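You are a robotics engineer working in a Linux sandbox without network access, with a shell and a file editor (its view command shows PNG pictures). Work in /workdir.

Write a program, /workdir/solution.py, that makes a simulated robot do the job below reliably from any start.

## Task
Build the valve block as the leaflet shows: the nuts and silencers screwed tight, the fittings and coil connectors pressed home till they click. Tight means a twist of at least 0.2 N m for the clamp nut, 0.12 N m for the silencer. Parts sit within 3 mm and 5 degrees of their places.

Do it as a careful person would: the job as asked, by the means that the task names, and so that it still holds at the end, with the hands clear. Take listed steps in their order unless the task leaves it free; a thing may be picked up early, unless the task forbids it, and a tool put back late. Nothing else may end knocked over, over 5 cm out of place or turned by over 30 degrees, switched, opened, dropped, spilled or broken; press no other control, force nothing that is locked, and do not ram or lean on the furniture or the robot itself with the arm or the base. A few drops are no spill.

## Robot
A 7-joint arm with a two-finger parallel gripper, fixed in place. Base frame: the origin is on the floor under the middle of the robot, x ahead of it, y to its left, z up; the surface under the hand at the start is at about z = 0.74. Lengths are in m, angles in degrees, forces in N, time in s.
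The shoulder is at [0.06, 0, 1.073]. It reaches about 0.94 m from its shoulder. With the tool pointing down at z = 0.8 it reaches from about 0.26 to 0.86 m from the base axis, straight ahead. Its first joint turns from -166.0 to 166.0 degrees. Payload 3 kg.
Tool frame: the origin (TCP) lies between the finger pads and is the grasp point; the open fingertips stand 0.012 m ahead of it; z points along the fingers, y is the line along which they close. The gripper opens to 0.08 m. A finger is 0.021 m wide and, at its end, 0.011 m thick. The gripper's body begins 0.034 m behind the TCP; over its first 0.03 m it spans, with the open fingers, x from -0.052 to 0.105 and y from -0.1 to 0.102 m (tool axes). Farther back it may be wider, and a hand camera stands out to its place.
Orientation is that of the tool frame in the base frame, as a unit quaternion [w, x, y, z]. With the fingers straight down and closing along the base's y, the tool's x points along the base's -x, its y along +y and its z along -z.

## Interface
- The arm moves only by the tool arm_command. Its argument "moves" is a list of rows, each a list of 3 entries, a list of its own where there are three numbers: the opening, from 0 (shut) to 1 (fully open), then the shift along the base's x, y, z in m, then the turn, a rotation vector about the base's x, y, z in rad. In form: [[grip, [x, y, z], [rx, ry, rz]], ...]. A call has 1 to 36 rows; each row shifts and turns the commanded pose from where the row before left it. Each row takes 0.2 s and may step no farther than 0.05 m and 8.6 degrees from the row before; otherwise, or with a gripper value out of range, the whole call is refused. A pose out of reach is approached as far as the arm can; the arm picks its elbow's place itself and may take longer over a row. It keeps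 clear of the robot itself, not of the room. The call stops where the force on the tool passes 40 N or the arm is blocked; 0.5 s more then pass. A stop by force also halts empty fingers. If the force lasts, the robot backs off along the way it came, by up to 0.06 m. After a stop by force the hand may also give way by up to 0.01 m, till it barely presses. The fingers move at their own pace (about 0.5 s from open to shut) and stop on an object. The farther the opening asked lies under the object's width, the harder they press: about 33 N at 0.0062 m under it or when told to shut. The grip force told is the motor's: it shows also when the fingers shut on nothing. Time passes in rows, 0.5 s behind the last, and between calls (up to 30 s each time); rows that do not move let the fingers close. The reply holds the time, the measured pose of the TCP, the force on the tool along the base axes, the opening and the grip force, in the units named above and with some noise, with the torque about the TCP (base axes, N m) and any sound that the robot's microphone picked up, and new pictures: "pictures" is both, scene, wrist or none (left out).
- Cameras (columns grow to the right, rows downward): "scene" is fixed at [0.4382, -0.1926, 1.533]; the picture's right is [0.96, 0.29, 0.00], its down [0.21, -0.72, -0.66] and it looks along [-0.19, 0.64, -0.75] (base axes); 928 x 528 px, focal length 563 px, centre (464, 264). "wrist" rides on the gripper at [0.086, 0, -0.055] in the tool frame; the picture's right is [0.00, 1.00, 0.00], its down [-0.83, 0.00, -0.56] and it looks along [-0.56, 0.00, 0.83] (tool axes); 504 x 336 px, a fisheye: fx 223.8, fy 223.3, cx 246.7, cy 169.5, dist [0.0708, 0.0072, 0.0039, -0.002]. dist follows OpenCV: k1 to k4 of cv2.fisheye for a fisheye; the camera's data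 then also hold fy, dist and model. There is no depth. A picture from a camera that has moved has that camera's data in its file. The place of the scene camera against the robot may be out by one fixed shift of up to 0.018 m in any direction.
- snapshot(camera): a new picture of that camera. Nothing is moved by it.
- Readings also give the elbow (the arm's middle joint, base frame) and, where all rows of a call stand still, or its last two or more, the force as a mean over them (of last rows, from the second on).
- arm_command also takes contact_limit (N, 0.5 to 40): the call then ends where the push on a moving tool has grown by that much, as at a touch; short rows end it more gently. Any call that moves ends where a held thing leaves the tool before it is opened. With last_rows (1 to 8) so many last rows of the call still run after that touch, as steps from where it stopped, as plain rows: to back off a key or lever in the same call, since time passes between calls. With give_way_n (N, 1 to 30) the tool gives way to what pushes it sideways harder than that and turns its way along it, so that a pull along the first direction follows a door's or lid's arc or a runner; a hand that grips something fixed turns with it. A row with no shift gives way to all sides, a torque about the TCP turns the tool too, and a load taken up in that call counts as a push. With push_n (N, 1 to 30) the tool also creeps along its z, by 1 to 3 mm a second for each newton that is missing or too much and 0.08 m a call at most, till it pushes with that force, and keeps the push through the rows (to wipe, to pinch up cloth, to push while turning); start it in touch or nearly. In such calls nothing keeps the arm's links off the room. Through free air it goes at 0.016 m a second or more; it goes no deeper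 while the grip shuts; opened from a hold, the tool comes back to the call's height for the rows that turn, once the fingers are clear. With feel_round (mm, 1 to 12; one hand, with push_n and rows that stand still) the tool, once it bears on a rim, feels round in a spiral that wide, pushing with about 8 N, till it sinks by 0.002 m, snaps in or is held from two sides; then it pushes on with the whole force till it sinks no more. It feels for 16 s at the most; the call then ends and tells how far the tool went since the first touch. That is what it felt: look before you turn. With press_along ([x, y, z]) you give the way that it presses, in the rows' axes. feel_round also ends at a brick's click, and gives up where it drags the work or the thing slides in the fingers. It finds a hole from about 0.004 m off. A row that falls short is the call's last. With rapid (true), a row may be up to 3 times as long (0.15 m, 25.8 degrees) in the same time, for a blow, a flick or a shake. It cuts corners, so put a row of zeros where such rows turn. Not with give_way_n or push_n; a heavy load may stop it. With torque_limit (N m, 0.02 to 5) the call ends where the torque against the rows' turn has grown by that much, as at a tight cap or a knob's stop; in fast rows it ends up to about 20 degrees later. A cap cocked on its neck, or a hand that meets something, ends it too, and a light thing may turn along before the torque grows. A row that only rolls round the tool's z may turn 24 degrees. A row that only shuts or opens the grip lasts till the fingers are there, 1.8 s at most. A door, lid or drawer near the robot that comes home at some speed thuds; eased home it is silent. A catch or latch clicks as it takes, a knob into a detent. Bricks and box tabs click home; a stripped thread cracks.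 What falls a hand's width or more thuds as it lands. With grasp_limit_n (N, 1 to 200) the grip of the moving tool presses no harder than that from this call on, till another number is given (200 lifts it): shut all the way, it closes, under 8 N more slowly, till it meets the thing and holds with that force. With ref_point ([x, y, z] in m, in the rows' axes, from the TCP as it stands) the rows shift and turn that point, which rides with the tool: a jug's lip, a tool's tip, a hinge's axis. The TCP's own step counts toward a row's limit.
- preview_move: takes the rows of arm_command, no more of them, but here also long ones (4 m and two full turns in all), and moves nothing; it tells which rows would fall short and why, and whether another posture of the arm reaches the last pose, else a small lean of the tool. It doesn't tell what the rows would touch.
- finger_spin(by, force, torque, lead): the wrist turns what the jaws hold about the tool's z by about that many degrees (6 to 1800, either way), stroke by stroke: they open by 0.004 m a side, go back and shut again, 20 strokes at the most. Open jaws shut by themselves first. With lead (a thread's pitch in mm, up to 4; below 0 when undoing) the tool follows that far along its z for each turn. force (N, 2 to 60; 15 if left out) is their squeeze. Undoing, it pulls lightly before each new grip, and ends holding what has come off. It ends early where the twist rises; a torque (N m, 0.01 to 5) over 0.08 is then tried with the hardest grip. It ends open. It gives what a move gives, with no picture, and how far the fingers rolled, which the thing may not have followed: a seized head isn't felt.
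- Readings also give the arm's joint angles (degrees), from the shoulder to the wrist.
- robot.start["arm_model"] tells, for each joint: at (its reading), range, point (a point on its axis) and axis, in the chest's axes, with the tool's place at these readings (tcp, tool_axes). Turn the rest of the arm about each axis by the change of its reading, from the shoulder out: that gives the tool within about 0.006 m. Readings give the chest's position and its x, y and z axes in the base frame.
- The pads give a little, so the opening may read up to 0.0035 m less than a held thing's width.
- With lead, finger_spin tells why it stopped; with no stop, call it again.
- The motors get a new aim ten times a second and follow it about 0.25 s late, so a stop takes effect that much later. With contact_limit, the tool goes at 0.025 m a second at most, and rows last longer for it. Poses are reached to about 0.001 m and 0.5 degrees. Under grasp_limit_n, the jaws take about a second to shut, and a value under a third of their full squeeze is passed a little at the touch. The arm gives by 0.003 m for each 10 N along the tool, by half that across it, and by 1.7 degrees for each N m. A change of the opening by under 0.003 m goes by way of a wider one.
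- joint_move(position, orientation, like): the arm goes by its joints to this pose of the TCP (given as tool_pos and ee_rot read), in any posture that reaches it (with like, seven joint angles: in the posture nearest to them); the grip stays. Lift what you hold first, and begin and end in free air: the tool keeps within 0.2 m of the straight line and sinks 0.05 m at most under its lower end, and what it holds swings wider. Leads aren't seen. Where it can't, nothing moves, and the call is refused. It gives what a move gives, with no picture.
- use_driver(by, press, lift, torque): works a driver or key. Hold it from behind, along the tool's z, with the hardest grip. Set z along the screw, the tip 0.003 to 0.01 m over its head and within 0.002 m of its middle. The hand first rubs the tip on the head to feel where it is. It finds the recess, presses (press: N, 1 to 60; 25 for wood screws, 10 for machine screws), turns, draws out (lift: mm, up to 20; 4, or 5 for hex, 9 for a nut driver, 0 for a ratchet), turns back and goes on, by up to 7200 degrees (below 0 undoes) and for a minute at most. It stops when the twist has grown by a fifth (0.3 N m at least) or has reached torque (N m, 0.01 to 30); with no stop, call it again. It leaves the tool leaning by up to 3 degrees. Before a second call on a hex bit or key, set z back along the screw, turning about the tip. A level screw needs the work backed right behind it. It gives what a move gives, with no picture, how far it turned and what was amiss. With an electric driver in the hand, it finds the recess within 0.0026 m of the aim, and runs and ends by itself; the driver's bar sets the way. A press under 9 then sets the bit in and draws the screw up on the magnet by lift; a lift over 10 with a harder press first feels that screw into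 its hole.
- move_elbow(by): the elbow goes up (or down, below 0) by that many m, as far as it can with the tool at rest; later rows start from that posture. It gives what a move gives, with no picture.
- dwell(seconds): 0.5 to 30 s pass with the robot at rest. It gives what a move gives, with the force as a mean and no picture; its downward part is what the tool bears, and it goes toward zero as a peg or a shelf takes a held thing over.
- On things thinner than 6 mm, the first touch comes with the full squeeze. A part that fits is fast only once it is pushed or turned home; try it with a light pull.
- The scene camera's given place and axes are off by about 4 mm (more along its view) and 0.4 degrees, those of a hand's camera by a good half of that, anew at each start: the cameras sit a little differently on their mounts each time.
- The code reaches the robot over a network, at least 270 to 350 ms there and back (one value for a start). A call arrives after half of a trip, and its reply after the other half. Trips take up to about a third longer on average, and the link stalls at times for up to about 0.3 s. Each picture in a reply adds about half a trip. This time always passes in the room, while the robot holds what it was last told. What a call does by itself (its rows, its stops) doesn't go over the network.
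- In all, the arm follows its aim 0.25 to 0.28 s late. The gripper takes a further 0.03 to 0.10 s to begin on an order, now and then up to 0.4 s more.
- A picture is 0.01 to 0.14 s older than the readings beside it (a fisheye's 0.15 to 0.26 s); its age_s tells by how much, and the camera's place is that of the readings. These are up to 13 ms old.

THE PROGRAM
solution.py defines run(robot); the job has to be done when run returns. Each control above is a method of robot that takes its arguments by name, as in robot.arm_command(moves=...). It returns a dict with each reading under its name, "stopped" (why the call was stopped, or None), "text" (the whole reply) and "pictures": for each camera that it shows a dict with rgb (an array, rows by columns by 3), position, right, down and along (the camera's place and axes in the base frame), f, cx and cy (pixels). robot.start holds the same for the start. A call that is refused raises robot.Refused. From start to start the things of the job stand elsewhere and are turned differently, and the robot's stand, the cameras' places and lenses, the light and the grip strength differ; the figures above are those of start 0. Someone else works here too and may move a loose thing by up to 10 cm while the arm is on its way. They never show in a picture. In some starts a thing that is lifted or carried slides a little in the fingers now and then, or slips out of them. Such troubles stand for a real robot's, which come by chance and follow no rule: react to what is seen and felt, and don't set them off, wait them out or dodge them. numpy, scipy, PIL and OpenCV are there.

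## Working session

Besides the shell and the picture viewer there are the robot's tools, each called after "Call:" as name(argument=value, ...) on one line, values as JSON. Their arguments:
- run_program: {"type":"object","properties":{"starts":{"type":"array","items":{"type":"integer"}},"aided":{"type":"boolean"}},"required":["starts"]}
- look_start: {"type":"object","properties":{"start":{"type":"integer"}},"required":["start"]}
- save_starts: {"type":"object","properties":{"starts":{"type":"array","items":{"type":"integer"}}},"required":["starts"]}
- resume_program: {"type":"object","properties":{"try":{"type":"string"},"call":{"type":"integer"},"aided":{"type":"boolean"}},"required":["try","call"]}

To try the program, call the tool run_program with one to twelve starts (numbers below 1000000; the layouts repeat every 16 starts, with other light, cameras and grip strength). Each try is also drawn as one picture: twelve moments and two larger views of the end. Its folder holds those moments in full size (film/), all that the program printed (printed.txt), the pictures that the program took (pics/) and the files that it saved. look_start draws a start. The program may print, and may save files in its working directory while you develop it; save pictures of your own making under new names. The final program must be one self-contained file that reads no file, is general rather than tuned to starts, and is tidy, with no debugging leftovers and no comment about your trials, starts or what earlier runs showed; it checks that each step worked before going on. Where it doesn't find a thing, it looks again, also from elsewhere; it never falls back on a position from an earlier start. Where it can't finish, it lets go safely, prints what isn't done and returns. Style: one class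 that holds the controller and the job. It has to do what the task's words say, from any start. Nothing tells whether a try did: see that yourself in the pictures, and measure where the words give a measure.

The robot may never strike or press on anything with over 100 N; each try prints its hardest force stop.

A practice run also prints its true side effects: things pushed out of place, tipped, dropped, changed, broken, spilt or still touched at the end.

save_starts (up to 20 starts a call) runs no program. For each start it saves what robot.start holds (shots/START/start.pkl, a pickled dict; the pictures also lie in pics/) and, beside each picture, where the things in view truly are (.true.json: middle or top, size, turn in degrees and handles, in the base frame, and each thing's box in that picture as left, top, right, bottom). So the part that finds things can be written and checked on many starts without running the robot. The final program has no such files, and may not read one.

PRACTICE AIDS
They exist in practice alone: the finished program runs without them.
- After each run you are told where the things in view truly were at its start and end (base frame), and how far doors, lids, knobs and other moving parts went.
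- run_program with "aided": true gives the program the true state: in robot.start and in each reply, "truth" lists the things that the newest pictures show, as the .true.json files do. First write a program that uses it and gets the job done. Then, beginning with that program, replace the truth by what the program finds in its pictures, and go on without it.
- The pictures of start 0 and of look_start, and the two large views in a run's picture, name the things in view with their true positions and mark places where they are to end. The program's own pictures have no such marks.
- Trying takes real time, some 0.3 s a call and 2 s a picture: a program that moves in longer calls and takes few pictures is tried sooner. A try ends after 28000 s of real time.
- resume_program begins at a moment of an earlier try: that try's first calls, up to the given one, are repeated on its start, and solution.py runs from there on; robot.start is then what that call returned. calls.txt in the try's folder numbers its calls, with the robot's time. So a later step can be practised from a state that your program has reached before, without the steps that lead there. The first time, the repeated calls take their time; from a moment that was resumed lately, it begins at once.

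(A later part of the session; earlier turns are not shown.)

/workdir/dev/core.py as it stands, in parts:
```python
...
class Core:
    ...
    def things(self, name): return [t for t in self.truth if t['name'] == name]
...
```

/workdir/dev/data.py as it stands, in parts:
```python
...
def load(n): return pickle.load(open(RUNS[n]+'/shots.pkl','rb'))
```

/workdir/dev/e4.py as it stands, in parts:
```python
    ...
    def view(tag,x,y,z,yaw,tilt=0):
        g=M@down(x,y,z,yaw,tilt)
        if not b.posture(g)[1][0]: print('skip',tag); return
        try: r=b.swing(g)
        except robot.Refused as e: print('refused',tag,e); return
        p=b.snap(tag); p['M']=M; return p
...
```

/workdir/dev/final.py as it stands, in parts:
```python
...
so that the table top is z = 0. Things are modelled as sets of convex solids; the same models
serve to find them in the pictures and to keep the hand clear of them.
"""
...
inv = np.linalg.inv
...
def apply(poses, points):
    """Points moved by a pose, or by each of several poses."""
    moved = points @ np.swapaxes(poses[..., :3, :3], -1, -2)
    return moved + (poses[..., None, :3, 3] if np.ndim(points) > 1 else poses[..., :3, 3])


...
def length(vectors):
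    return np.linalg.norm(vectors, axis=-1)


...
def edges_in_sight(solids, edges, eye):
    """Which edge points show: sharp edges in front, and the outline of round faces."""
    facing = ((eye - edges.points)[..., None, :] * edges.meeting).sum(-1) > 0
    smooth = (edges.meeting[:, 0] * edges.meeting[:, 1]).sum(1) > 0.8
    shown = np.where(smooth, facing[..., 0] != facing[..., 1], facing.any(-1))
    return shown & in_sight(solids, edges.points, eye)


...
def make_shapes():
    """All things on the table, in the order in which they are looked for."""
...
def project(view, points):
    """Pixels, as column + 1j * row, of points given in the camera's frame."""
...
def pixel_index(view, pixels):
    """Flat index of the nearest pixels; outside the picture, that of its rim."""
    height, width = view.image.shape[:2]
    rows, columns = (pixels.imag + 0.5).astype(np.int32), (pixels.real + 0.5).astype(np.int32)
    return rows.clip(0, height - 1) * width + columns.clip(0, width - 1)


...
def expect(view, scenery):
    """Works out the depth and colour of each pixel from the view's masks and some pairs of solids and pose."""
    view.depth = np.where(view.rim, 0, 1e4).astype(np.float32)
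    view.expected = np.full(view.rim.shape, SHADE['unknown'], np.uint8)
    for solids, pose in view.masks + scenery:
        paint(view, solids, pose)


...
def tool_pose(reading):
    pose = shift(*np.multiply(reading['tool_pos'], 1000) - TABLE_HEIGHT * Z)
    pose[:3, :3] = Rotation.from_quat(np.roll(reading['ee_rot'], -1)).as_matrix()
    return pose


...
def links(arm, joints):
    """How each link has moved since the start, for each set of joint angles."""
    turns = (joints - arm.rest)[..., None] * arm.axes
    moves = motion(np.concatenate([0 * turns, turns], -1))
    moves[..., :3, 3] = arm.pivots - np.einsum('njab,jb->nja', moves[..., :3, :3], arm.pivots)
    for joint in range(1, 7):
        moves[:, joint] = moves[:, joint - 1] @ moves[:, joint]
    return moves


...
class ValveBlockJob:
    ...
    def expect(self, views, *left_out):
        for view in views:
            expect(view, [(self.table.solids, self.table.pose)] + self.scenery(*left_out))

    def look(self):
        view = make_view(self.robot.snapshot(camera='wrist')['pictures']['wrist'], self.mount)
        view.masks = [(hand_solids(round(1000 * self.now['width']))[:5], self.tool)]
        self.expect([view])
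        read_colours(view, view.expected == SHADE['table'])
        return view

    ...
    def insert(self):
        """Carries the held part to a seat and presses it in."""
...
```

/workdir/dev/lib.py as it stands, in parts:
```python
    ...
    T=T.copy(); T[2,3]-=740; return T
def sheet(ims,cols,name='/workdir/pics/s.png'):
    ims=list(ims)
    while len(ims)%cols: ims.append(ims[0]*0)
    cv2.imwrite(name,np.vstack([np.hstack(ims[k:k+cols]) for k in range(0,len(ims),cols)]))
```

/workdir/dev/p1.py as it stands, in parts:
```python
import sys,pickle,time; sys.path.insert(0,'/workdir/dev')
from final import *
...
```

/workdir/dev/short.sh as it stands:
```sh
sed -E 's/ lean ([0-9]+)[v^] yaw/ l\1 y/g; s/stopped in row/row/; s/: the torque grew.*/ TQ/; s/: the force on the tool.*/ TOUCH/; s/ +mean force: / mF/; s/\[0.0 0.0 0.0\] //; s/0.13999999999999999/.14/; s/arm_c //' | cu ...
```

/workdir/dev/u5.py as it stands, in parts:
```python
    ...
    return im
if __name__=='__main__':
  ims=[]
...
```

```bash
cd /workdir; for r in runs/01[67]*; do echo -n "$(tail -1 $r/calls.txt | cut -d' ' -f2) $(stat -c %y $r/solution.py | cut -c12-19)-$(stat -c %y $r/printed.txt | cut -c12-19); "; done; echo; grep -n MISHAP runs/018_start0/log.txt | cut -c1-100; n=$(grep -n 'MISHAP no way' runs/018_start0/log.txt | head -1 | cut -d: -f1); sed -n "$((n-14)),$((n))p" runs/018_start0/log.txt | sh dev/short.sh; n=$(grep -n 'MISHAP the fitting does' runs/018_start0/log.txt | head -1 | cut -d: -f1); sed -n "$((n-88)),$((n+3))p" runs/018_start0/log.txt | grep -v -E 'refit (manifold|True)|>refit_held|look$' | sh dev/short.sh 150
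```

```text
87.6 08:07:11-08:08:29; 128.7 08:07:12-08:09:10; 122.6 08:07:12-08:09:11; 119.6 08:06:55-08:08:49; 100.3 08:06:53-08:08:27; 131.1 08:07:12-08:09:17; 97.2 08:06:53-08:08:24; 113.7 08:06:53-08:08:44; 116.7 08:11:21-08:12:59; 103.3 08:11:07-08:12:36; 71.5 08:11:05-08:11:07; 134.9 08:11:22-08:13:17; 102.0 08:11:25-08:12:52; 141.3 08:11:05-08:13:06; 116.2 08:11:07-08:12:55; 115.1 08:11:24-08:13:03; 
525: MISHAP no way to take hold of the fitting
731:  MISHAP the fitting does not go in
1232:   MISHAP the arm fell short
1359:   MISHAP stopped in row 5: it sank and bears again, or is held from two sides; the commanded p
1428:  MISHAP stopped in row 5: it sank and bears again, or is held from two sides; the commanded po
1496:  MISHAP stopped in row 5: it sank and bears again, or is held from two sides; the commanded po
5829: MISHAP the nut does not come tight
5885: MISHAP the nut does not come tight
5941: MISHAP the nut does not come tight
5997: MISHAP the nut does not come tight
6053: MISHAP the nut does not come tight
 >plan fitting [57.9 87.6 0.4] l4 y 7.5
 <plan plan fitting cost inf seats True cpu 2.4
 >plan fitting [59.7 88.3 -0.0] l0 y 63.9 clamp bar [18.1 135.9 11.5] l0 y 0.8
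 <plan plan fitting cost inf seats True cpu 2.5
 >plan fitting [59.7 88.3 -0.0] l0 y 63.9 fitting [57.9 87.6 0.4] l4 y 7.5
 <plan plan fitting cost 1.1 seats True w14/30 at [59.7 88.3 26.5] l0 y -266.1 cpu 0.6
 >plan fitting [57.9 87.6 0.4] l4 y 7.5
 <plan plan fitting cost inf seats True cpu 2.5
 >plan fitting [57.9 87.6 0.4] l4 y 7.5 clamp bar [18.1 135.9 11.5] l0 y 0.8
 <plan plan fitting cost inf seats True cpu 2.5
 >plan fitting [57.9 87.6 0.4] l4 y 7.5 fitting [59.7 88.3 -0.0] l0 y 63.9
 <plan plan fitting cost 1.2 seats True w14/30 at [59.6 88.1 26.8] l4 y 82.4 cpu 0.6
 >plan fitting [59.7 88.3 -0.0] l0 y 63.9
 <plan plan fitting cost inf seats True cpu 2.6
 MISHAP no way to take hold of the fitting
    identify q0.49 seen1.18 [60.3 88.3 -0.0] l0 y -34.8
 <inspect  fitting [60.3 88.3 -0.0] l0 y -34.8 cpu 0.3
 >plan fitting [60.3 88.3 -0.0] l0 y -34.8
 <plan plan fitting cost 1.6 seats True w14/30 at [60.3 88.3 26.5] l0 y 85.2 cpu 0.4
 >pick plan fitting cost 1.6 seats True w14/30 at [60.3 88.3 26.5] l0 y 85.2
  #334 584s joint   -> [60.8 88.3 100.0] l0 y 85.2 F[0.3 0.2 0.5] Tz0.04 w30.0 g0  
  #335 585s 3x [0.0 0.0 -43.5] r0 g30  -> [60.9 89.7 57.6] l0 y 85.2 F[0.7 0.6 -0.2] Tz0.02 w30.0 g0  
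  >refit fitting [60.3 88.3 -0.0] l0 y -94.8 
     settle q0.52 seen1.47 moved [-0.1 0.3 0.0] [0.0 0.0 0.7]
  #337 587s 2x [-0.1 0.3 -6.0] r0 g30  -> [60.7 88.7 50.9] l0 y 85.2 F[0.6 -0.9 -0.6] Tz-0.02 w30.0 g0  
  #338 589s 5x [0.0 0.0 -24.0] r0 g30 conta=4.0 -> [60.5 88.9 26.6] l0 y 85.2 F[0.3 0.9 -0.7] Tz0.00 w30.0 g0  
  #339 590s 1x r0 g0  -> [60.5 88.6 26.6] l0 y 85.2 F[-0.2 0.2 -0.5] Tz0.00 w13.1 g33 mF[-0.02, -0.07, -0.02]
  #340 592s 3x [0.0 0.0 12.0] r0 g0  -> [60.2 88.6 38.9] l0 y 85.2 F[0.2 -0.3 -0.4] Tz0.00 w13.1 g33  
   grasp [0.3 -0.0 26.6] [-0.000 -0.000 -1.000]
 >insert
  #341 593s 4x [0.0 0.0 83.1] r0 g0  -> [60.3 87.6 121.6] l0 y 85.2 F[0.0 -0.3 -0.9] Tz0.02 w13.1 g33  
  #342 596s joint   -> [53.6 -34.1 122.1] l0 y -180.4 F[-0.1 0.8 -0.4] Tz0.02 w13.1 g33  
     settle q0.84 seen0.84 moved [0.2 -0.1 0.0] [0.0 -0.0 0.0]
     settle q0.35 seen1.29 moved [-0.0 -0.3 0.5] [0.1 -0.6 0.2]
     settle q0.37 seen1.29 moved [-0.2 -0.4 0.6] [0.1 0.2 0.1]
    grasp [0.5 0.2 26.1] [-0.006 0.009 -1.000]
  #344 600s 7x [0.5 0.2 -50.5] r1 g0  -> [54.4 -32.6 71.2] l1 y -179.8 F[0.8 0.6 -0.5] Tz0.01 w13.1 g33  
     settle q0.78 seen0.80 moved [0.2 0.0 0.0] [0.0 -0.0 0.1]
     settle q0.35 seen1.29 moved [-0.5 0.7 -0.3] [-0.1 -0.0 -0.0]
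     settle q0.35 seen1.32 moved [-0.1 0.4 0.9] [1.9 1.2 1.3]
    grasp [-0.4 0.1 26.4] [-0.007 0.009 -1.000]
  >press_home 
   #346 602s 4x [0.8 -0.7 -10.7] r0 g0 conta=4 -> [55.3 -33.3 60.7] l1 y -179.9 F[-0.6 0.0 -0.5] Tz0.00 w13.1 g33  
   #347 604s 8x [0.0 0.0 -15.0] r0 g0 conta=4 -> [55.1 -33.5 56.1] l1 y -179.9 F[-0.8 0.0 1.1] Tz-0.02 w13.1 g33 STOP row 4 TOUCH
   #348 606s 5x r0 g0 push_=10 -> [54.5 -33.9 48.4] l1 y -179.7 F[-3.0 1.0 3.0] Tz0.00 w13.1 g33 mF[-2.56, 1.21, 3.05]
   >holds_fast
    #349 608s dwell  secon=1 -> [54.5 -33.8 48.4] l1 y -179.7 F[-3.1 1.5 2.8] Tz0.01 w13.1 g33 mF[-3.12, 1.14, 3.52]
    #350 609s 3x [0.0 0.0 2.6] r0 g0  -> [54.7 -34.1 49.3] l1 y -179.9 F[-3.7 2.3 -0.8] Tz-0.01 w13.1 g33  
    #351 611s dwell  secon=1 -> [54.7 -34.1 49.5] l1 y -179.9 F[-3.2 3.7 -0.8] Tz-0.01 w13.1 g33 mF[-3.73, 2.91, -0.39]
    #352 612s 2x [0.0 0.0 -1.8] r0 g0  -> [54.1 -33.9 47.5] l1 y -179.9 F[-5.9 3.7 0.7] Tz0.01 w13.1 g33  heard: snap
   <holds_fast False cpu 0.0
  <press_home False cpu 0.0
  #353 614s 4x [0.0 0.0 25.2] r0 g0  -> [56.2 -34.4 72.9] l1 y -179.9 F[-0.7 1.0 0.1] Tz0.02 w13.1 g33  heard: pop
     settle q0.79 seen0.78 moved [-0.3 -0.3 0.0] [0.0 -0.0 0.0]
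     settle q0.33 seen1.28 moved [0.1 0.2 -0.2] [-0.5 -0.4 0.3]
     settle q0.34 seen1.26 moved [-0.1 0.4 0.3] [1.6 1.1 0.0]
    grasp [-0.4 -0.1 26.7] [-0.019 0.007 -1.000]
  >press_home 
   #355 616s 4x [-0.2 -0.7 -10.8] r1 g0 conta=4 -> [55.7 -34.8 62.4] l1 y -180.0 F[0.0 0.3 -1.0] Tz-0.02 w13.1 g33  
   #356 618s 8x [0.0 0.0 -15.0] r0 g0 conta=4 -> [55.3 -34.3 55.6] l1 y -179.9 F[0.2 0.9 0.5] Tz-0.01 w13.1 g33 STOP row 6 TOUCH
   #357 620s 5x r0 g0 push_=10 -> [54.9 -34.1 48.6] l1 y -180.0 F[-1.1 2.9 1.4] Tz0.03 w13.1 g32 mF[-1.75, 2.53, 2.41]
   >holds_fast
    #358 622s dwell  secon=1 -> [55.0 -34.1 48.6] l1 y -180.0 F[-2.3 2.5 1.8] Tz0.01 w13.1 g33 mF[-1.81, 2.52, 2.11]
    #359 623s 3x [0.0 0.0 2.3] r0 g0  -> [55.3 -34.0 50.7] l1 y -179.9 F[-1.0 3.8 -1.3] Tz0.02 w13.1 g33  
    #360 625s dwell  secon=1 -> [55.3 -34.0 50.8] l1 y -179.9 F[-1.4 3.9 -1.1] Tz0.00 w13.1 g33 mF[-1.22, 2.77, -0.4]
    #361 626s 2x [0.0 0.0 -1.8] r0 g0  -> [55.2 -34.1 49.3] l1 y -179.9 F[-0.9 2.9 0.9] Tz0.02 w13.1 g33  
   <holds_fast False cpu 0.0
  <press_home False cpu 0.0
  #362 628s 4x [0.0 0.0 25.5] r0 g0  -> [56.6 -35.0 74.1] l1 y -179.9 F[-0.8 -0.5 -0.9] Tz0.02 w13.1 g33  
     settle q0.78 seen0.79 moved [0.0 0.1 -0.0] [0.0 0.0 -0.0]
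     settle q0.35 seen1.30 moved [-0.9 0.3 -0.2] [1.8 1.7 -0.1]
     settle q0.33 seen1.30 moved [-0.6 0.2 0.1] [2.2 1.7 0.6]
    grasp [-1.3 0.3 26.9] [0.024 0.009 -1.000]
  >press_home 
   #364 630s 4x [0.1 0.6 -10.8] r2 g0 conta=4 -> [56.0 -34.8 63.1] l2 y -179.9 F[-0.3 -0.1 -0.5] Tz-0.02 w13.1 g33  
   #365 633s 8x [0.0 0.0 -15.0] r0 g0 conta=4 -> [54.8 -33.4 55.8] l2 y -179.9 F[-0.5 0.3 1.0] Tz-0.01 w13.1 g33 STOP row 6 TOUCH
   #366 634s 5x r0 g0 push_=10 -> [54.7 -33.7 48.7] l1 y -179.9 F[-4.1 1.6 3.0] Tz-0.01 w13.1 g33 mF[-3.39, 2.27, 2.79]
   >holds_fast
    #367 636s dwell  secon=1 -> [54.7 -33.7 48.6] l1 y -179.9 F[-4.2 2.9 2.5] Tz0.00 w13.1 g34 mF[-4.36, 2.89, 2.61]
    #368 638s 3x [0.0 0.0 2.5] r0 g0  -> [54.5 -33.7 49.5] l1 y -179.8 F[-1.6 1.4 -0.2] Tz-0.05 w13.1 g33  
    #369 640s dwell  secon=1 -> [54.5 -33.6 49.9] l1 y -179.8 F[-3.6 1.4 -0.6] Tz-0.01 w13.1 g33 mF[-2.3, 1.09, -0.56]
    #370 641s 2x [0.0 0.0 -1.8] r0 g0  -> [54.3 -33.6 48.7] l1 y -179.8 F[-3.7 2.0 2.4] Tz-0.04 w13.1 g33  
   <holds_fast False cpu 0.0
  <press_home False cpu 0.0
  #371 642s 4x [0.0 0.0 25.4] r0 g0  -> [54.6 -33.7 74.0] l1 y -179.9 F[-0.1 0.3 -0.5] Tz0.00 w13.1 g33  
  MISHAP the fitting does not go in
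<move  plan fitting cost 1.6 seats True w14/30 at [59.8 88.6 26.5] l0 y 86.1 cpu 2.7
#372 644s 4x [0.0 0.0 20.0] r0 g0  -> [55.2 -34.0 94.1] l1 y -179.9 F[-0.7 0.5 -0.6] Tz0.01 w13.1 g32  
#373 646s 6x [0.0 0.0 123.1] r0 g0  -> [54.3 -34.7 217.0] l1 y -179.9 F[0.8 0.5 -0.3] Tz0.02 w13.1 g32  
```

```bash
cd /workdir; F='refit (manifold|True)|>refit_held|look$'; sed -n 1222,1232p runs/018_start0/log.txt | grep -v -E "$F" | sh dev/short.sh 220; echo; sed -n 1335,1359p runs/018_start0/log.txt | grep -v -E "$F" | sh dev/short.sh 220;  grep -n -B7 'MISHAP stopped in row 5' runs/018_start0/log.txt | tail -17 | sh dev/short.sh 200; grep -B22 'MISHAP stopped in row 5' runs/018_start2/log.txt | grep -v -E "$F"| sh dev/short.sh 200
```

```text
     settle q0.81 seen0.27 moved [-0.2 0.0 0.0] [-0.0 -0.0 -0.0]
     settle q0.51 seen0.93 moved [-0.7 0.2 0.4] [0.2 -0.1 -0.0]
     settle q0.50 seen0.92 moved [-0.0 -0.5 0.4] [0.3 -0.3 -0.0]
    grasp [-16.3 0.3 16.7] [-0.002 0.005 -1.000]
  >press_home 
   #567 983s 4x [0.6 -0.1 -11.4] r0 g0 conta=4 -> [15.8 10.8 101.0] l0 y -179.9 F[-0.3 0.4 -1.3] Tz-0.01 w15.1 g33  
   #568 985s 15x [0.0 0.0 -29.0] r0 g0 conta=4 -> [16.2 10.6 96.0] l0 y -180.0 F[1.1 -0.5 -1.0] Tz-0.01 w15.1 g34 STOP row 4 TOUCH
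   #569 987s 5x r0 g0 push_=10 -> [16.5 10.4 78.3] l0 y -179.9 F[-0.8 0.1 -0.4] Tz0.01 w15.1 g33 mF[0.17, 0.02, -1.0]
   MISHAP the arm fell short

  #604 1048s 4x [0.0 0.0 89.8] r0 g0  -> [246.5 158.2 116.5] l0 y -236.6 F[-1.2 0.1 -0.5] Tz0.02 w27.0 g33  
  #605 1050s joint   -> [-96.5 9.7 117.0] l0 y -180.2 F[-0.4 -0.4 -0.1] Tz0.00 w27.0 g33  
     settle q0.75 seen0.27 moved [0.6 -0.8 0.0] [0.0 0.0 -0.1]
     settle q0.65 seen1.68 moved [-0.3 0.2 -0.1] [-0.5 -0.4 -0.2]
     settle q0.65 seen1.68 moved [-0.8 0.6 -0.4] [-0.4 0.1 0.9]
    grasp [-0.2 0.1 14.5] [-0.011 -0.002 -1.000]
  #607 1052s 1x [1.1 -1.1 -6.9] r1 g0  -> [-95.3 9.9 110.0] l0 y -180.0 F[-1.0 0.1 0.1] Tz-0.04 w27.0 g33  
     settle q0.62 seen0.26 moved [2.3 -2.3 0.0] [0.0 0.0 -0.0]
     settle q0.67 seen1.67 moved [-0.5 0.6 -0.7] [-0.5 -0.6 -0.5]
     settle q0.67 seen1.69 moved [-1.0 1.0 -0.7] [0.2 0.9 -0.5]
    grasp [-1.0 0.0 15.2] [-0.025 -0.001 -1.000]
  >press_home 
   #609 1055s 4x [3.0 -3.1 -10.4] r1 g0 conta=4 -> [-94.0 9.6 99.8] l1 y -180.0 F[1.0 0.4 -0.3] Tz0.01 w27.0 g33  
   #610 1056s 10x [0.0 0.0 -20.0] r0 g0 conta=4 -> [-94.6 10.2 95.2] l1 y -180.0 F[-0.3 -0.3 -0.4] Tz0.01 w27.0 g33 STOP row 4 TOUCH
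   #611 1058s 5x r0 g0 push_=4 -> [-94.6 10.4 95.1] l1 y -180.0 F[0.6 -0.9 5.9] Tz0.03 w27.0 g33 mF[-0.44, -1.07, 3.96]
   #612 1066s 5x r0 g0 push_=4 feel_=3 -> [-99.3 9.9 87.6] l1 y -180.0 F[0.1 -0.2 0.8] Tz-0.01 w27.0 g33 STOP row 5: it sank and bears again, or mF[-1.38, 0.49, 3.59] | the tool went since the first touch: [-0.0037, 0.00
   MISHAP row 5: it sank and bears again, or is held from two sides; the commanded pose is now the measured one
1421-    settle q0.66 seen1.64 moved [0.1 -0.3 0.1] [1.1 0.7 0.0]
1422-   grasp [-2.4 0.2 16.9] [-0.051 -0.007 -0.999]
1423- >press_home 
1424-  #630 1096s 4x [0.8 -1.7 -9.6] r0 g0 conta=4 -> [-93.3 10.0 100.7] l3 y -195.0 F[-0.2 0.6 -0.7] Tz-0.03 w27.0 g33  
1425-  #631 1098s 10x [0.0 0.0 -20.0] r0 g0 conta=4 -> [-93.3 9.9 95.4] l3 y -195.0 F[-0.2 0.8 -0.1] Tz-0.01 w27.0 g33 STOP row 5 TOUCH
1426-  #632 1099s 5x r0 g0 push_=4 -> [-93.8 10.2 94.8] l3 y -195.1 F[-1.7 0.5 3.3] Tz0.01 w27.0 g33 mF[-1.66, 0.84, 3.37]
1427-  #633 1103s 5x r0 g0 push_=4 feel_=3 -> [-95.6 9.9 88.0] l3 y -195.0 F[-0.8 1.2 0.3] Tz0.00 w27.0 g33 STOP row 5: it sank and bears again, or mF[-1.63, 0.9, 2.98] | the tool went since the first
1428:  MISHAP row 5: it sank and bears again, or is held from two sides; the commanded pose is now the measured one
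--
1489-    settle q0.66 seen1.65 moved [1.3 -1.6 0.6] [-0.6 -0.2 -0.6]
1490-   grasp [-1.6 0.4 16.0] [-0.040 -0.010 -0.999]
1491- >press_home 
1492-  #651 1135s 4x [-0.7 0.6 -11.0] r0 g0 conta=4 -> [-94.0 10.4 99.2] l2 y -195.1 F[0.1 0.3 -0.2] Tz-0.01 w27.0 g33  
1493-  #652 1137s 10x [0.0 0.0 -20.0] r0 g0 conta=4 -> [-94.4 10.6 95.0] l2 y -195.1 F[-0.7 -0.1 0.8] Tz0.02 w27.0 g33 STOP row 5 TOUCH
1494-  #653 1139s 5x r0 g0 push_=4 -> [-94.4 10.1 94.7] l3 y -195.1 F[-3.1 1.3 3.3] Tz-0.01 w27.0 g33 mF[-1.77, 1.36, 3.34]
1495-  #654 1142s 5x r0 g0 push_=4 feel_=3 -> [-95.4 9.9 88.2] l2 y -195.2 F[0.5 0.2 0.9] Tz-0.03 w27.0 g33 STOP row 5: it sank and bears again, or mF[-1.17, 0.48, 2.47] | the tool went since the firs
1496:  MISHAP row 5: it sank and bears again, or is held from two sides; the commanded pose is now the measured one
     settle q0.81 seen1.33 moved [-0.1 -0.5 0.0] [0.0 -0.0 0.0]
     settle q0.44 seen1.25 moved [-0.9 -0.6 0.8] [-0.5 0.5 -0.0]
     settle q0.45 seen1.26 moved [-0.3 -0.4 0.5] [-0.8 -0.2 -0.8]
    grasp [1.7 0.2 25.3] [-0.013 -0.001 -1.000]
  #273 444s 7x [0.6 -0.1 -50.8] r1 g0  -> [54.6 -32.1 70.2] l1 y -269.8 F[0.1 0.4 -0.5] Tz-0.03 w12.6 g42  
     settle q0.78 seen1.28 moved [0.1 0.6 0.0] [0.0 0.0 0.1]
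     settle q0.40 seen1.29 moved [0.3 0.5 -0.6] [0.8 -0.7 -0.0]
     settle q0.40 seen1.26 moved [1.4 1.4 -1.6] [0.9 -0.8 0.6]
    grasp [1.1 0.3 25.9] [0.006 -0.002 -1.000]
  >press_home 
   #275 446s 4x [0.2 0.5 -10.4] r1 g0 conta=4 -> [54.2 -32.9 59.5] l0 y -269.9 F[-0.1 -0.2 -0.6] Tz0.01 w12.6 g42  
   #276 447s 8x [0.0 0.0 -15.0] r0 g0 conta=4 -> [54.6 -32.3 55.8] l0 y -269.9 F[0.3 -0.4 0.6] Tz-0.04 w12.6 g42 STOP row 4 TOUCH
   #277 449s 5x r0 g0 push_=10 -> [54.6 -33.0 51.7] l0 y 90.0 F[-3.2 -2.8 0.6] Tz0.00 w12.6 g42 mF[-3.14, -2.6, 6.13]
   #278 452s 5x r0 g0 push_=10 feel_=3 -> [54.4 -34.0 47.0] l0 y 90.0 F[-0.9 -0.4 1.4] Tz-0.01 w12.6 g42 STOP row 5: it sank and bears again, or mF[-2.86, -2.93, 5.25] | the tool went since the first 
   MISHAP row 5: it sank and bears again, or is held from two sides; the commanded pose is now the measured one
```

```bash
cd /workdir; F='refit (manifold|True)|>refit_held|look$'; grep -n MISHAP runs/018_start4/log.txt | cut -c1-90 | head -5; n=$(grep -n 'MISHAP the clamp bar is not' runs/018_start4/log.txt | head -1 | cut -d: -f1); sed -n "$((n-22)),$((n))p" runs/018_start4/log.txt | grep -v -E "$F" | sh dev/short.sh 150; echo; n=$(grep -n 'MISHAP stopped in row 5' runs/018_start4/log.txt | head -1 | cut -d: -f1); sed -n "$((n-24)),$((n+3))p" runs/018_start4/log.txt | grep -v -E "$F" | sh dev/short.sh 250; echo; n=$(grep -n 'MISHAP the clamp bar slipped' runs/018_start4/log.txt | head -1 | cut -d: -f1); sed -n "$((n-20)),$((n+3))p" runs/018_start4/log.txt | grep -v -E "$F" | sh dev/short.sh 250
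```

```text
971:  MISHAP the clamp bar is not where it was
1121:   MISHAP stopped in row 5: it sank and bears again, or is held from two sides; the c
1171: MISHAP the clamp bar slipped out of the fingers
1266:  MISHAP the hand met something
1340:  MISHAP the hand met something
 >inspect clamp bar [-34.1 125.1 10.6] l6 y -12.1  32.000
  #483 764s 1x [0.0 0.0 18.2] r0 g28  -> [-53.1 33.0 113.1] l0 y -180.2 F[1.2 -0.5 -0.1] Tz-0.02 w28.1 g0  
  #484 766s joint   -> [-81.9 135.3 115.0] l6 y -192.0 F[0.1 -0.2 0.4] Tz0.03 w28.1 g0  
  #485 767s 1x [0.0 0.0 -15.0] r0 g32  -> [-82.0 135.2 99.7] l6 y -192.0 F[-0.8 -0.5 0.2] Tz-0.02 w32.0 g0  
    identify q0.78 seen1.03 [-34.0 124.0 9.1] l8 y -191.7
  #487 769s 1x [0.0 0.0 15.4] r0 g32  -> [-81.1 134.7 114.7] l6 y -192.0 F[0.2 1.0 0.2] Tz-0.01 w32.0 g0  
  #488 773s joint   -> [-33.6 125.3 115.6] l0 y 44.9 F[-0.1 0.0 -1.0] Tz-0.02 w32.0 g0  
  #490 781s joint   -> [-33.5 125.3 115.1] l0 y -75.0 F[0.5 0.5 -0.1] Tz0.01 w32.0 g0  
    identify q0.79 seen3.32 [-34.1 124.7 10.9] l6 y -192.1
 <inspect  clamp bar [-34.1 124.7 10.9] l6 y -192.1 cpu 1.9
 >plan clamp bar [-34.1 124.7 10.9] l6 y -192.1
 <plan plan clamp bar cost 22.6 seats False w16/32 at [-81.5 134.9 29.7] l6 y -192.1 cpu 0.7
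 >pick plan clamp bar cost 22.6 seats False w16/32 at [-81.5 134.9 29.7] l6 y -192.1
  #492 786s joint   -> [-81.2 135.0 115.7] l6 y -192.3 F[0.2 -0.3 -0.5] Tz0.04 w32.0 g0  
  #493 788s 4x [0.0 0.0 -55.6] r0 g32  -> [-81.7 135.5 59.0] l6 y -192.1 F[0.1 -0.7 -0.1] Tz0.00 w32.0 g0  
  >refit clamp bar [-34.1 124.7 10.9] l6 y -192.1 
     settle q0.06 seen0.75 moved [4.6 -8.9 0.0] [0.0 0.0 -0.7]
  <refit False clamp bar [-34.1 124.7 10.9] l6 y -192.1 cpu 0.1
  MISHAP the clamp bar is not where it was

  #547 890s joint   -> [16.5 10.1 114.6] l0 y -180.0 F[0.2 -0.3 -0.4] Tz-0.02 w15.4 g20  
  #548 891s 1x [0.0 0.0 -3.6] r0 g0  -> [15.8 10.6 111.3] l0 y -179.9 F[-1.2 -0.3 -1.0] Tz-0.01 w15.4 g20  
     settle q0.82 seen0.28 moved [-0.6 0.6 0.0] [-0.0 -0.0 -0.1]
     settle q0.52 seen0.99 moved [0.2 0.0 -1.6] [-0.6 -0.7 0.0]
     settle q0.52 seen0.99 moved [0.3 0.0 -1.6] [-0.5 -0.7 0.0]
    grasp [-16.1 -0.2 18.0] [-0.016 0.002 -1.000]
  #550 893s 1x [-0.6 0.3 0.9] r1 g0  -> [15.7 10.0 112.4] l1 y -179.8 F[0.0 0.5 -1.1] Tz0.01 w15.4 g20  
     settle q0.76 seen0.33 moved [2.4 -2.4 -0.0] [-0.0 0.0 -0.0]
     settle q0.55 seen1.00 moved [0.5 -0.2 0.1] [0.3 -0.1 -0.0]
     settle q0.55 seen1.00 moved [0.6 -0.2 0.1] [0.7 -0.6 -0.0]
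    grasp [-15.5 -0.4 17.9] [-0.013 0.007 -1.000]
  >press_home 
   #552 896s 4x [1.9 -2.1 -11.1] r0 g0 conta=4 -> [15.2 10.0 101.2] l1 y -179.8 F[0.0 0.3 -0.3] Tz0.01 w15.4 g20  
   #553 898s 15x [0.0 0.0 -29.0] r0 g0 conta=4 -> [14.5 10.0 96.9] l1 y -179.9 F[-2.3 2.4 -2.0] Tz-0.05 w15.4 g20 STOP row 5 TOUCH
   #554 899s 5x r0 g0 push_=10 -> [14.5 10.0 84.0] l1 y -179.9 F[-2.4 2.6 -0.1] Tz0.02 w15.4 g20 mF[-1.95, 3.16, 0.12]
   #555 909s 5x r0 g0 push_=10 feel_=3 -> [13.1 9.1 73.5] l0 y -179.8 F[-1.1 -0.9 0.8] Tz0.00 w15.4 g20 STOP row 5: it sank and bears again, or mF[-0.79, 1.17, 6.12] | the tool went since the first touch: [-0.0017, 0.0008, -0.001]
   MISHAP row 5: it sank and bears again, or is held from two sides; the commanded pose is now the measured one
<move  plan clamp bar cost 4.2 seats True w16/32 at [-217.2 115.1 16.6] l0 y -120.1 cpu 3.8
#556 911s 4x [0.0 0.0 20.0] r0 g0  -> [13.3 9.3 93.7] l0 y -179.8 F[-0.5 -0.3 -0.7] Tz-0.03 w15.4 g20  
#557 913s 6x [0.0 0.0 121.5] r0 g0  -> [13.6 8.4 214.3] l0 y -179.7 F[-0.3 -0.5 -0.7] Tz-0.03 w15.4 g20  

 #574 943s joint   -> [198.4 107.4 214.9] l0 y 81.3 F[0.1 -0.5 -1.2] Tz-0.01 w15.4 g20  
 #576 945s joint   -> [186.2 41.3 214.5] l0 y 74.7 F[0.0 0.0 -0.6] Tz-0.03 w15.4 g21  
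    settle q0.74 seen3.65 moved [0.0 0.0 -0.0] [0.0 0.0 0.0]
   identify q0.83 seen3.76 [245.0 25.7 -0.0] l0 y -180.0
   identify q0.78 seen6.16 [23.9 133.4 -0.0] l0 y 0.5
   identify q0.49 seen4.89 [167.9 126.5 0.1] l0 y -164.2
   identify q0.38 seen3.32 [217.3 179.6 0.1] l0 y -107.2
   identify q0.60 seen5.56 [-79.2 197.4 0.1] l0 y -12.1
   identify q0.57 seen5.46 [-6.5 216.2 0.1] l0 y -43.1
   identify q0.45 seen2.91 [-213.4 -41.3 0.1] l0 y 83.2
 #578 955s joint   -> [7.8 -42.6 214.8] l0 y -251.2 F[0.1 -0.6 -0.4] Tz-0.02 w15.4 g20  
 #580 957s joint   -> [-131.6 -24.2 215.2] l0 y -235.5 F[0.2 -0.2 0.0] Tz0.00 w15.4 g20  
 #582 960s joint   -> [-154.3 82.9 215.7] l0 y -230.2 F[0.4 0.8 0.6] Tz0.00 w0.0 g14 STOP the held thing left the tool; the commanded p 
 MISHAP the clamp bar slipped out of the fingers
    leaflet [11.6 294.6 1.2] l0 y -1.3 [622 623 874]
    manifold l0 y 0.0 [336 356 780]
    holder [245.0 25.7 -0.0] l0 y -180.0 [527 201 748]
```

View /workdir/runs/018_start4/film.png

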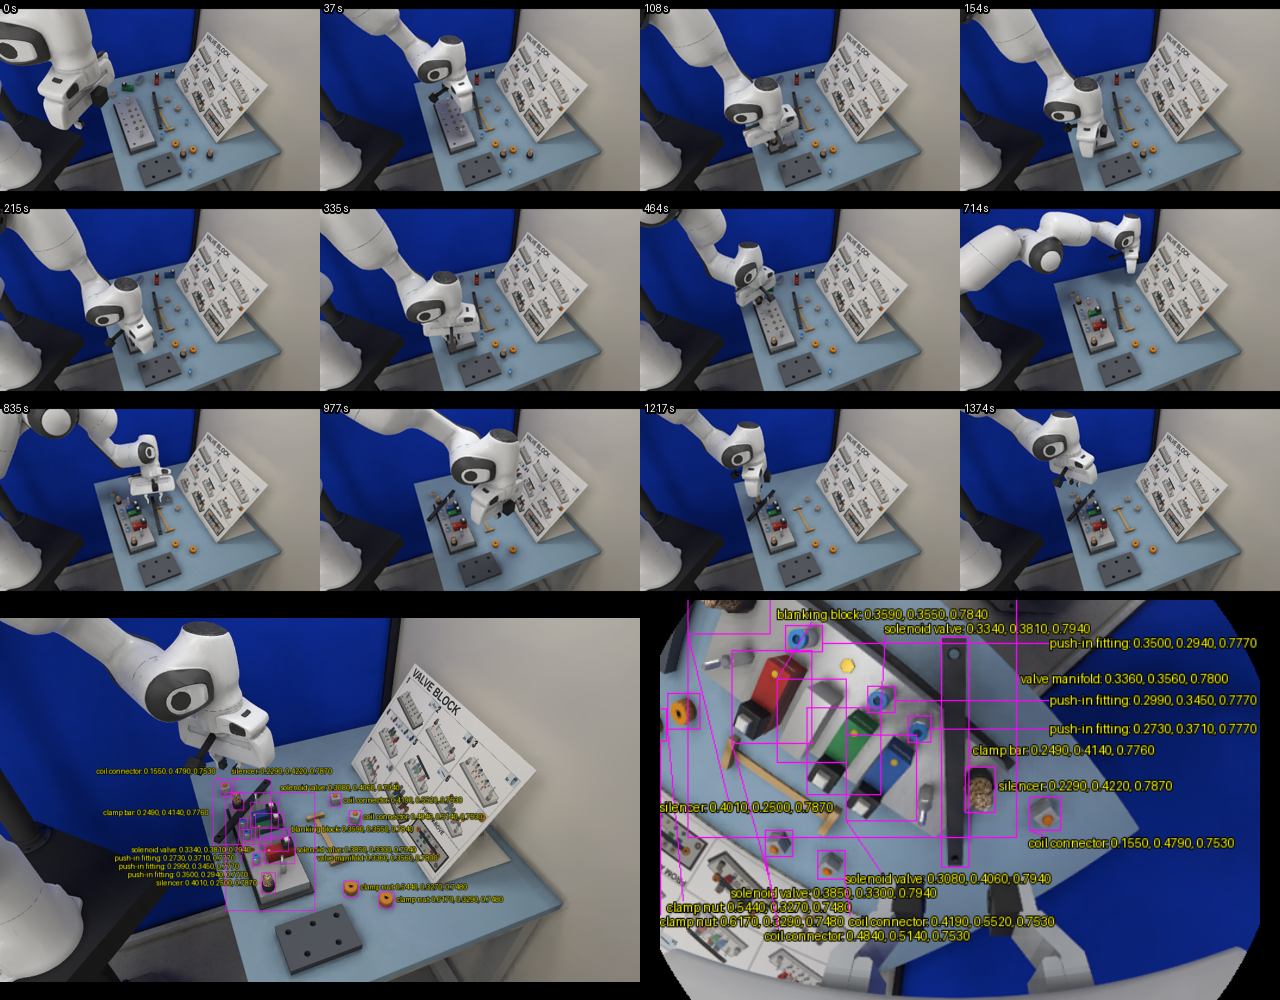

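```bash
cd /workdir; F='refit (manifold|True)|>refit_held|look$'; grep -n -E '^ +(clamp bar|rest) ' runs/018_start4/log.txt | sh dev/short.sh | head -12;  sed -n 1238,1266p runs/018_start4/log.txt | grep -v -E "$F" | sh dev/short.sh 200; sed -n 1030,1075p runs/018_start4/log.txt | grep -E "plan|park|pick" | sh dev/short.sh 200; cat > dev/view.py <<'EOF'
import sys,pickle,json; sys.path.insert(0,'/workdir/dev')
from final import *
import final, os
_p='/tmp/shapes.pkl'
if os.path.exists(_p) and os.path.getmtime(_p)>os.path.getmtime('/workdir/src/b_models.py'): SH=pickle.load(open(_p,'rb'))
else: SH=make_shapes(); pickle.dump(SH,open(_p,'wb'))
final.make_shapes=lambda:SH
def looks(run):
    out={}
    with open(f'/workdir/runs/{run}/looks.pkl','rb') as f:
        while True:
            try: s=pickle.load(f); out[s['count']]=s
            except EOFError: return out
def picture(run,n):
    p=json.load(open(f'/workdir/runs/{run}/pics/{n:03d}_wrist.json')); p['rgb']=cv2.imread(f'/workdir/runs/{run}/pics/{n:03d}_wrist.png')[...,::-1]; return p
class Replay(ValveBlockJob):
    def __init__(s,run):
        s.run,s.looks=run,looks(run)
        super().__init__(Record(start=pickle.load(open(f'/workdir/runs/{run}/start.pkl','rb')),snapshot=lambda camera:{'pictures':{'wrist':picture(run,s.n)}}))
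    tool=property(lambda s:s.st['tool'] if hasattr(s,'st') else tool_pose(s.now))
    def at(s,n):
        s.n=n; st=s.st=s.looks[n]; s.mount,s.aim,s.step,s.grasp=st['mount'],st['aim'],st['step'],st['grasp']; s.table=Record(**st['table'])
        s.now=dict(s.now,width=st['width'],**{'joint angles':st['q']}); s.opening=s.width=1000*st['width']
        for k,d in zip(s.seats,st['done']): k.done,k.part=d,None
        for t,(name,P,k) in zip(s.things,st['things']):
            t.pose=P; t.seat=None if k is None else s.seats[k]
            if t.seat: t.seat.part=t
        s.held=None if st['held'] is None else s.things[st['held']]
        return s.look()
    def draw(s,view,things=None,scale=2):
        im=cv2.resize(np.uint8(view.image[...,::-1].clip(0,255)),None,fx=scale,fy=scale,interpolation=cv2.INTER_CUBIC); s.expect([view])
        for t in things or s.things:
            if t.pose is None: continue
            L=inv(view.pose)@t.pose; P=apply(L,t.shape.edges.points); px=project(view,P)
            ok=edges_in_sight(t.shape.solids,t.shape.edges,inv(L)[:3,3])&(length(P)<view.depth.ravel()[pixel_index(view,px)]+2)
            for p in px[ok]: cv2.circle(im,(int((p.real+.5)*scale),int((p.imag+.5)*scale)),0,(255,0,255),-1)
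        cv2.putText(im,f'{s.run} #{s.n}',(60,20),0,.6,(0,255,255),2); return im
def sheet(ims,cols,name='/workdir/pics/s.png'):
    ims=list(ims)
    while len(ims)%cols: ims.append(ims[0]*0)
    cv2.imwrite(name,np.vstack([np.hstack(ims[k:k+cols]) for k in range(0,len(ims),cols)]))
if __name__=='__main__':
    j=Replay(sys.argv[1]); ns=[int(a) for a in sys.argv[2:]]; sc=2 if len(ns)<2 else 1.5
    sheet([j.draw(j.at(max(k for k in j.looks if k<=n)),scale=sc) for n in ns],min(2,len(ns)))
EOF
export OMP_NUM_THREADS=1; python3 dev/view.py 018_start4 491 494 551 640
```

```text
56:     clamp bar [-34.3 124.2 10.6] l6 y -12.1 [400 469 755]
57:     rest [20.1 134.9 -0.0] l0 y -180.1 [446 438 746]
1000:    clamp bar [-7.5 110.2 8.9] l5 y -10.5 [409 439 754]
1001:    rest [23.9 133.5 -0.0] l0 y -179.4 [447 434 746]
1175:    clamp bar [-140.1 -11.1 197.3] l1 y -55.5 [229 448 942]
1176:    rest [23.9 133.4 -0.0] l0 y 0.5 [447 434 746]
1221:    clamp bar [-102.0 -20.2 31.1] l0 y -47.3 [249 414 776]
1222:    rest [23.9 133.4 -0.0] l0 y -179.5 [447 434 746]
1295:    clamp bar [-102.2 -20.0 30.9] l0 y -227.3 [249 414 776]
1296:    rest [23.9 133.6 -0.0] l0 y 0.5 [447 434 746]
1369:    clamp bar [-102.5 -20.1 30.6] l0 y -227.3 [249 414 775]
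1370:    rest [23.7 133.5 -0.0] l0 y -179.4 [447 434 746]
>choose
 >plan clamp bar [-102.0 -20.2 31.1] l0 y -47.3
 <plan plan clamp bar cost 11.5 seats True w16/25 at [-87.8 -35.6 47.7] l0 y -227.3 cpu 0.3
<choose plan clamp bar cost 11.5 seats True w16/25 at [-87.8 -35.6 47.7] l0 y -227.3 cpu 0.3
>move plan clamp bar cost 11.5 seats True w16/25 at [-87.8 -35.6 47.7] l0 y -227.3
 >inspect clamp bar [-102.0 -20.2 31.1] l0 y -47.3  25.000
  #597 988s joint   -> [-88.4 -35.7 215.3] l0 y -227.4 F[0.7 0.1 0.5] Tz-0.03 w0.0 g15  
  #598 990s 7x [0.0 0.0 -107.3] r0 g25  -> [-87.5 -35.6 107.9] l0 y -227.5 F[0.0 0.9 0.2] Tz0.01 w25.3 g0  
    identify q0.76 seen0.94 [-102.4 -20.3 30.6] l0 y -47.3
  #600 992s 2x [0.0 0.0 28.3] r0 g25  -> [-87.8 -36.0 137.0] l0 y -227.4 F[0.0 0.5 0.3] Tz0.00 w25.3 g0  
  #601 995s joint   -> [-102.2 -20.4 136.4] l0 y -154.9 F[-0.3 0.3 -0.4] Tz0.02 w25.3 g0  
  #603 1000s joint   -> [-102.0 -20.4 136.4] l0 y 65.0 F[-0.8 0.3 1.1] Tz-0.01 w25.3 g0  
    identify q0.71 seen3.18 [-102.3 -20.2 31.1] l0 y -47.3
 <inspect  clamp bar [-102.3 -20.2 31.1] l0 y -47.3 cpu 2.0
 >plan clamp bar [-102.3 -20.2 31.1] l0 y -47.3
 <plan plan clamp bar cost 11.5 seats True w16/25 at [-88.1 -35.6 47.7] l0 y -227.3 cpu 0.4
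 >pick plan clamp bar cost 11.5 seats True w16/25 at [-88.1 -35.6 47.7] l0 y -227.3
  #605 1004s joint   -> [-87.7 -35.3 136.4] l0 y -227.1 F[-0.1 0.0 -0.3] Tz0.02 w25.3 g0  
  #606 1006s 4x [0.0 0.0 -58.3] r0 g25  -> [-87.8 -35.1 76.8] l0 y -227.2 F[-0.2 0.7 0.2] Tz0.00 w25.3 g0  
  >refit clamp bar [-102.3 -20.2 31.1] l0 y -227.3 
     settle q0.73 seen1.02 moved [-0.0 0.1 0.0] [0.0 -0.0 0.1]
  #608 1008s 2x [-0.0 0.1 -6.0] r0 g25  -> [-88.0 -35.1 71.5] l0 y -227.2 F[0.1 -0.3 0.0] Tz0.02 w25.3 g0  
  #609 1010s 5x [0.0 0.0 -24.0] r0 g25 conta=4.0 -> [-88.1 -34.8 52.8] l0 y -227.2 F[-0.1 0.5 1.4] Tz0.00 w25.1 g0 STOP row 5 TOUCH
  MISHAP the hand met something
 >plan clamp bar [-7.5 110.2 9.0] l5 y -10.6
 <plan plan clamp bar cost 34.1 seats False w16/32 at [-57.3 119.5 30.7] l35 y -190.6 cpu 1.7
 >pick plan clamp bar cost 34.1 seats False w16/32 at [-57.3 119.5 30.7] l35 y -190.6
 >park
<move  plan clamp bar cost 34.1 seats False w16/32 at [-57.2 119.4 30.8] l35 y -190.5 cpu 6.0
 >plan clamp bar [-222.5 101.6 0.1] l0 y -120.1
 <plan plan clamp bar cost 4.2 seats True w16/32 at [-214.4 115.4 16.6] l0 y -120.1 cpu 0.2
<choose plan clamp bar cost 4.2 seats True w16/32 at [-214.4 115.4 16.6] l0 y -120.1 cpu 0.2
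>move plan clamp bar cost 4.2 seats True w16/32 at [-214.4 115.4 16.6] l0 y -120.1Traceback (most recent call last):
  File "/workdir/dev/view.py", line 44, in <module>
    sheet([j.draw(j.at(max(k for k in j.looks if k<=n)),scale=sc) for n in ns],min(2,len(ns)))
                  ~~~~^^^^^^^^^^^^^^^^^^^^^^^^^^^^^^^^^
  File "/workdir/dev/view.py", line 29, in at
    return s.look()
           ~~~~~~^^
  File "/workdir/dev/final.py", line 1033, in look
    view = make_view(self.robot.snapshot(camera='wrist')['pictures']['wrist'], self.mount)
                     ~~~~~~~~~~~~~~~~~~~^^^^^^^^^^^^^^^^
  File "/workdir/dev/view.py", line 19, in <lambda>
    super().__init__(Record(start=pickle.load(open(f'/workdir/runs/{run}/start.pkl','rb')),snapshot=lambda camera:{'pictures':{'wrist':picture(run,s.n)}}))
                                                                                                                                       ~~~~~~~^^^^^^^^^
  File "/workdir/dev/view.py", line 15, in picture
    p=json.load(open(f'/workdir/runs/{run}/pics/{n:03d}_wrist.json')); p['rgb']=cv2.imread(f'/workdir/runs/{run}/pics/{n:03d}_wrist.png')[...,::-1]; return p
                ~~~~^^^^^^^^^^^^^^^^^^^^^^^^^^^^^^^^^^^^^^^^^^^^^^^^
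FileNotFoundError: [Errno 2] No such file or directory: '/workdir/runs/018_start4/pics/491_wrist.json'
```

View /workdir/pics/s.png

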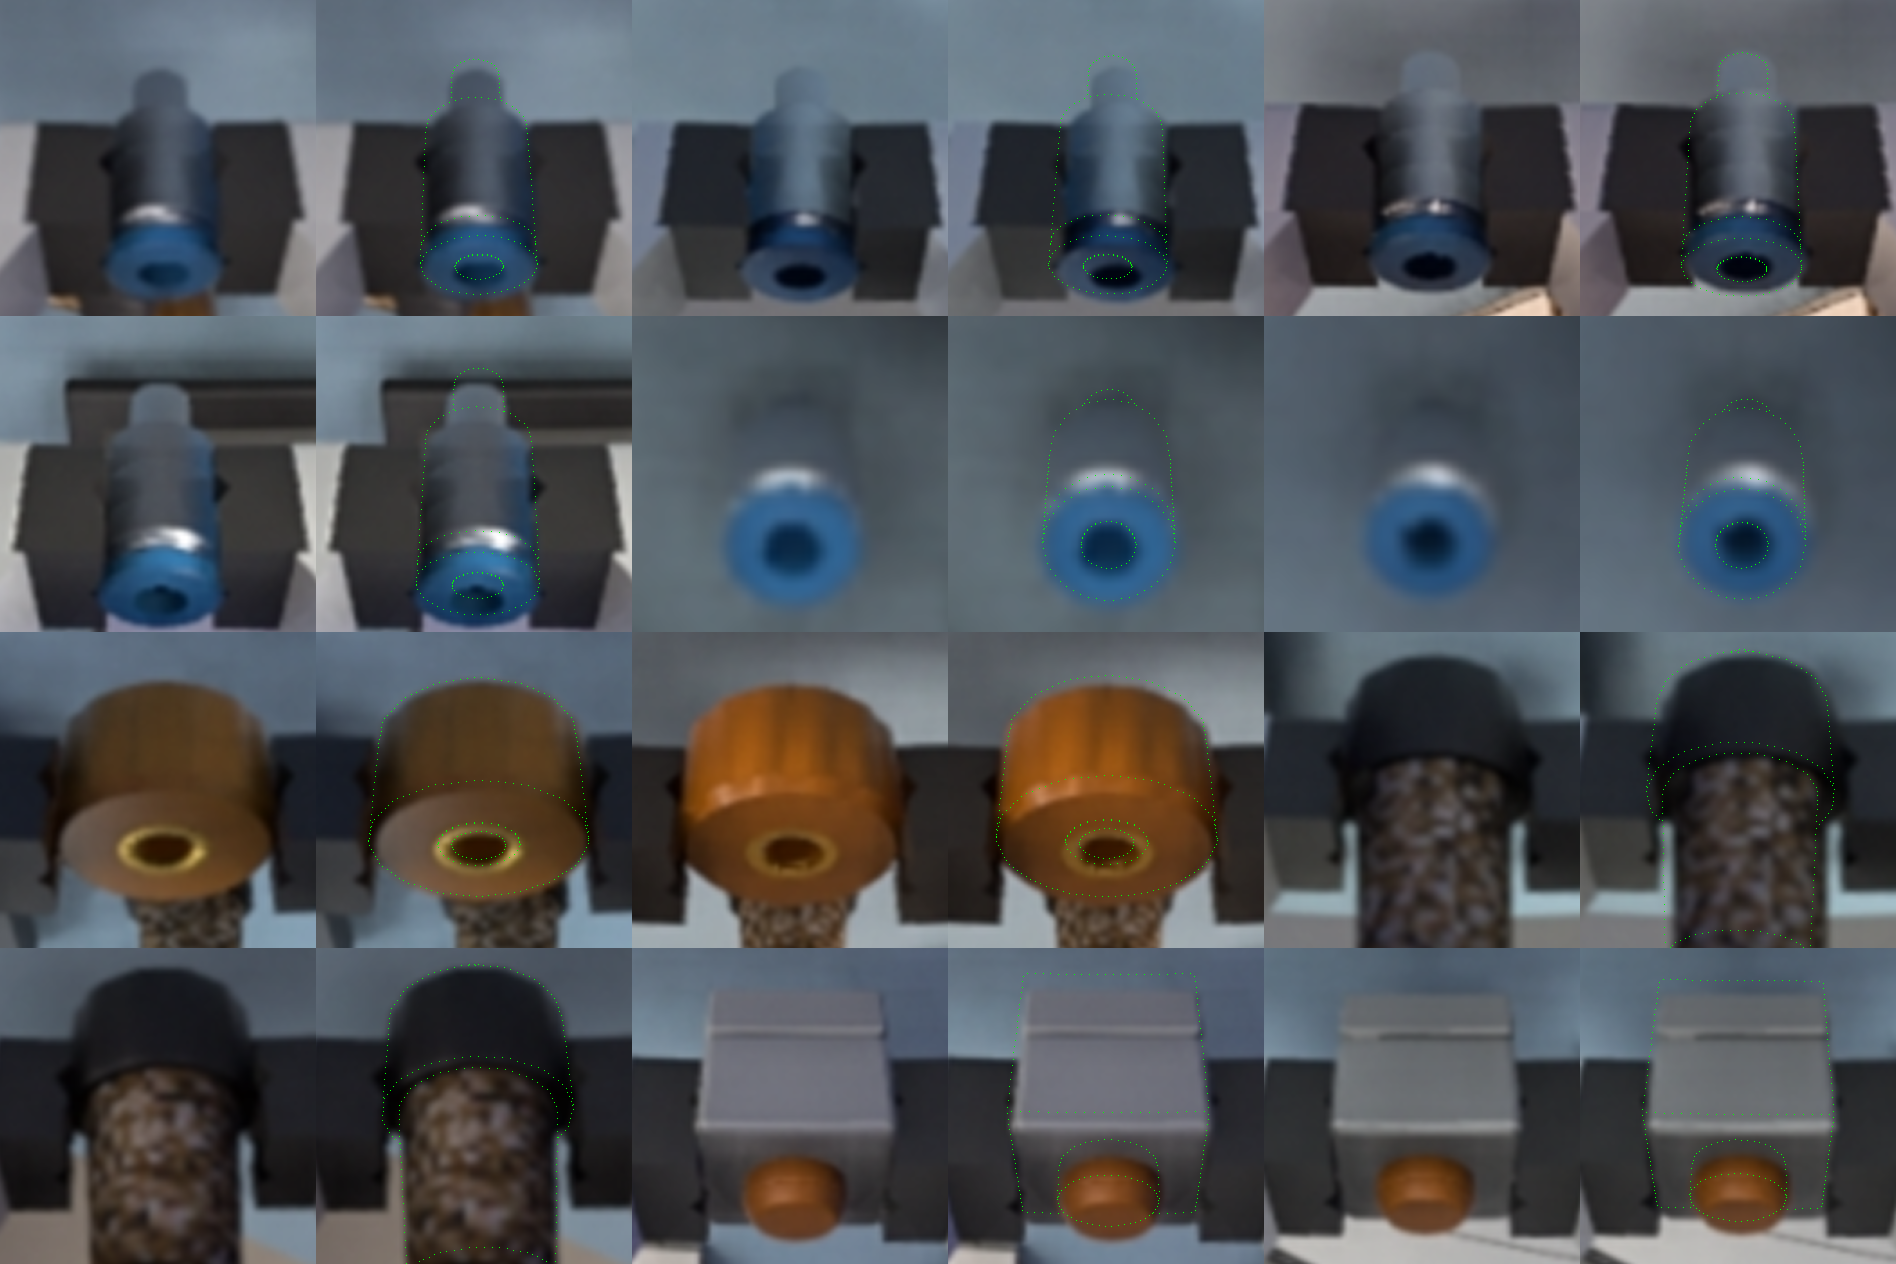

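```bash
cd /workdir; python3 - <<'EOF'
import re
s=open('dev/view.py').read()
s=s.replace("""def picture(run,n):
    p=json.load(open(f'/workdir/runs/{run}/pics/{n:03d}_wrist.json')); p['rgb']=cv2.imread(f'/workdir/runs/{run}/pics/{n:03d}_wrist.png')[...,::-1]; return p""",
"""def picture(run,k):
    d=f'/workdir/runs/{run}/pics/'; f=sorted((x for x in os.listdir(d) if x.endswith('wrist.json')),key=lambda x:int(x.split('_')[0]))[k+1]
    p=json.load(open(d+f)); p['rgb']=cv2.imread(d+f[:-4]+'png')[...,::-1]; return p""").replace("picture(run,s.n)","picture(run,list(s.looks).index(s.n))")
open('dev/view.py','w').write(s)
EOF
ls runs/018_start4/pics/*wrist.png | wc -l; grep -c 'look$' runs/018_start4/log.txt; export OMP_NUM_THREADS=1; python3 dev/view.py 018_start4 491 494 551 607
```

```text
160
159
```

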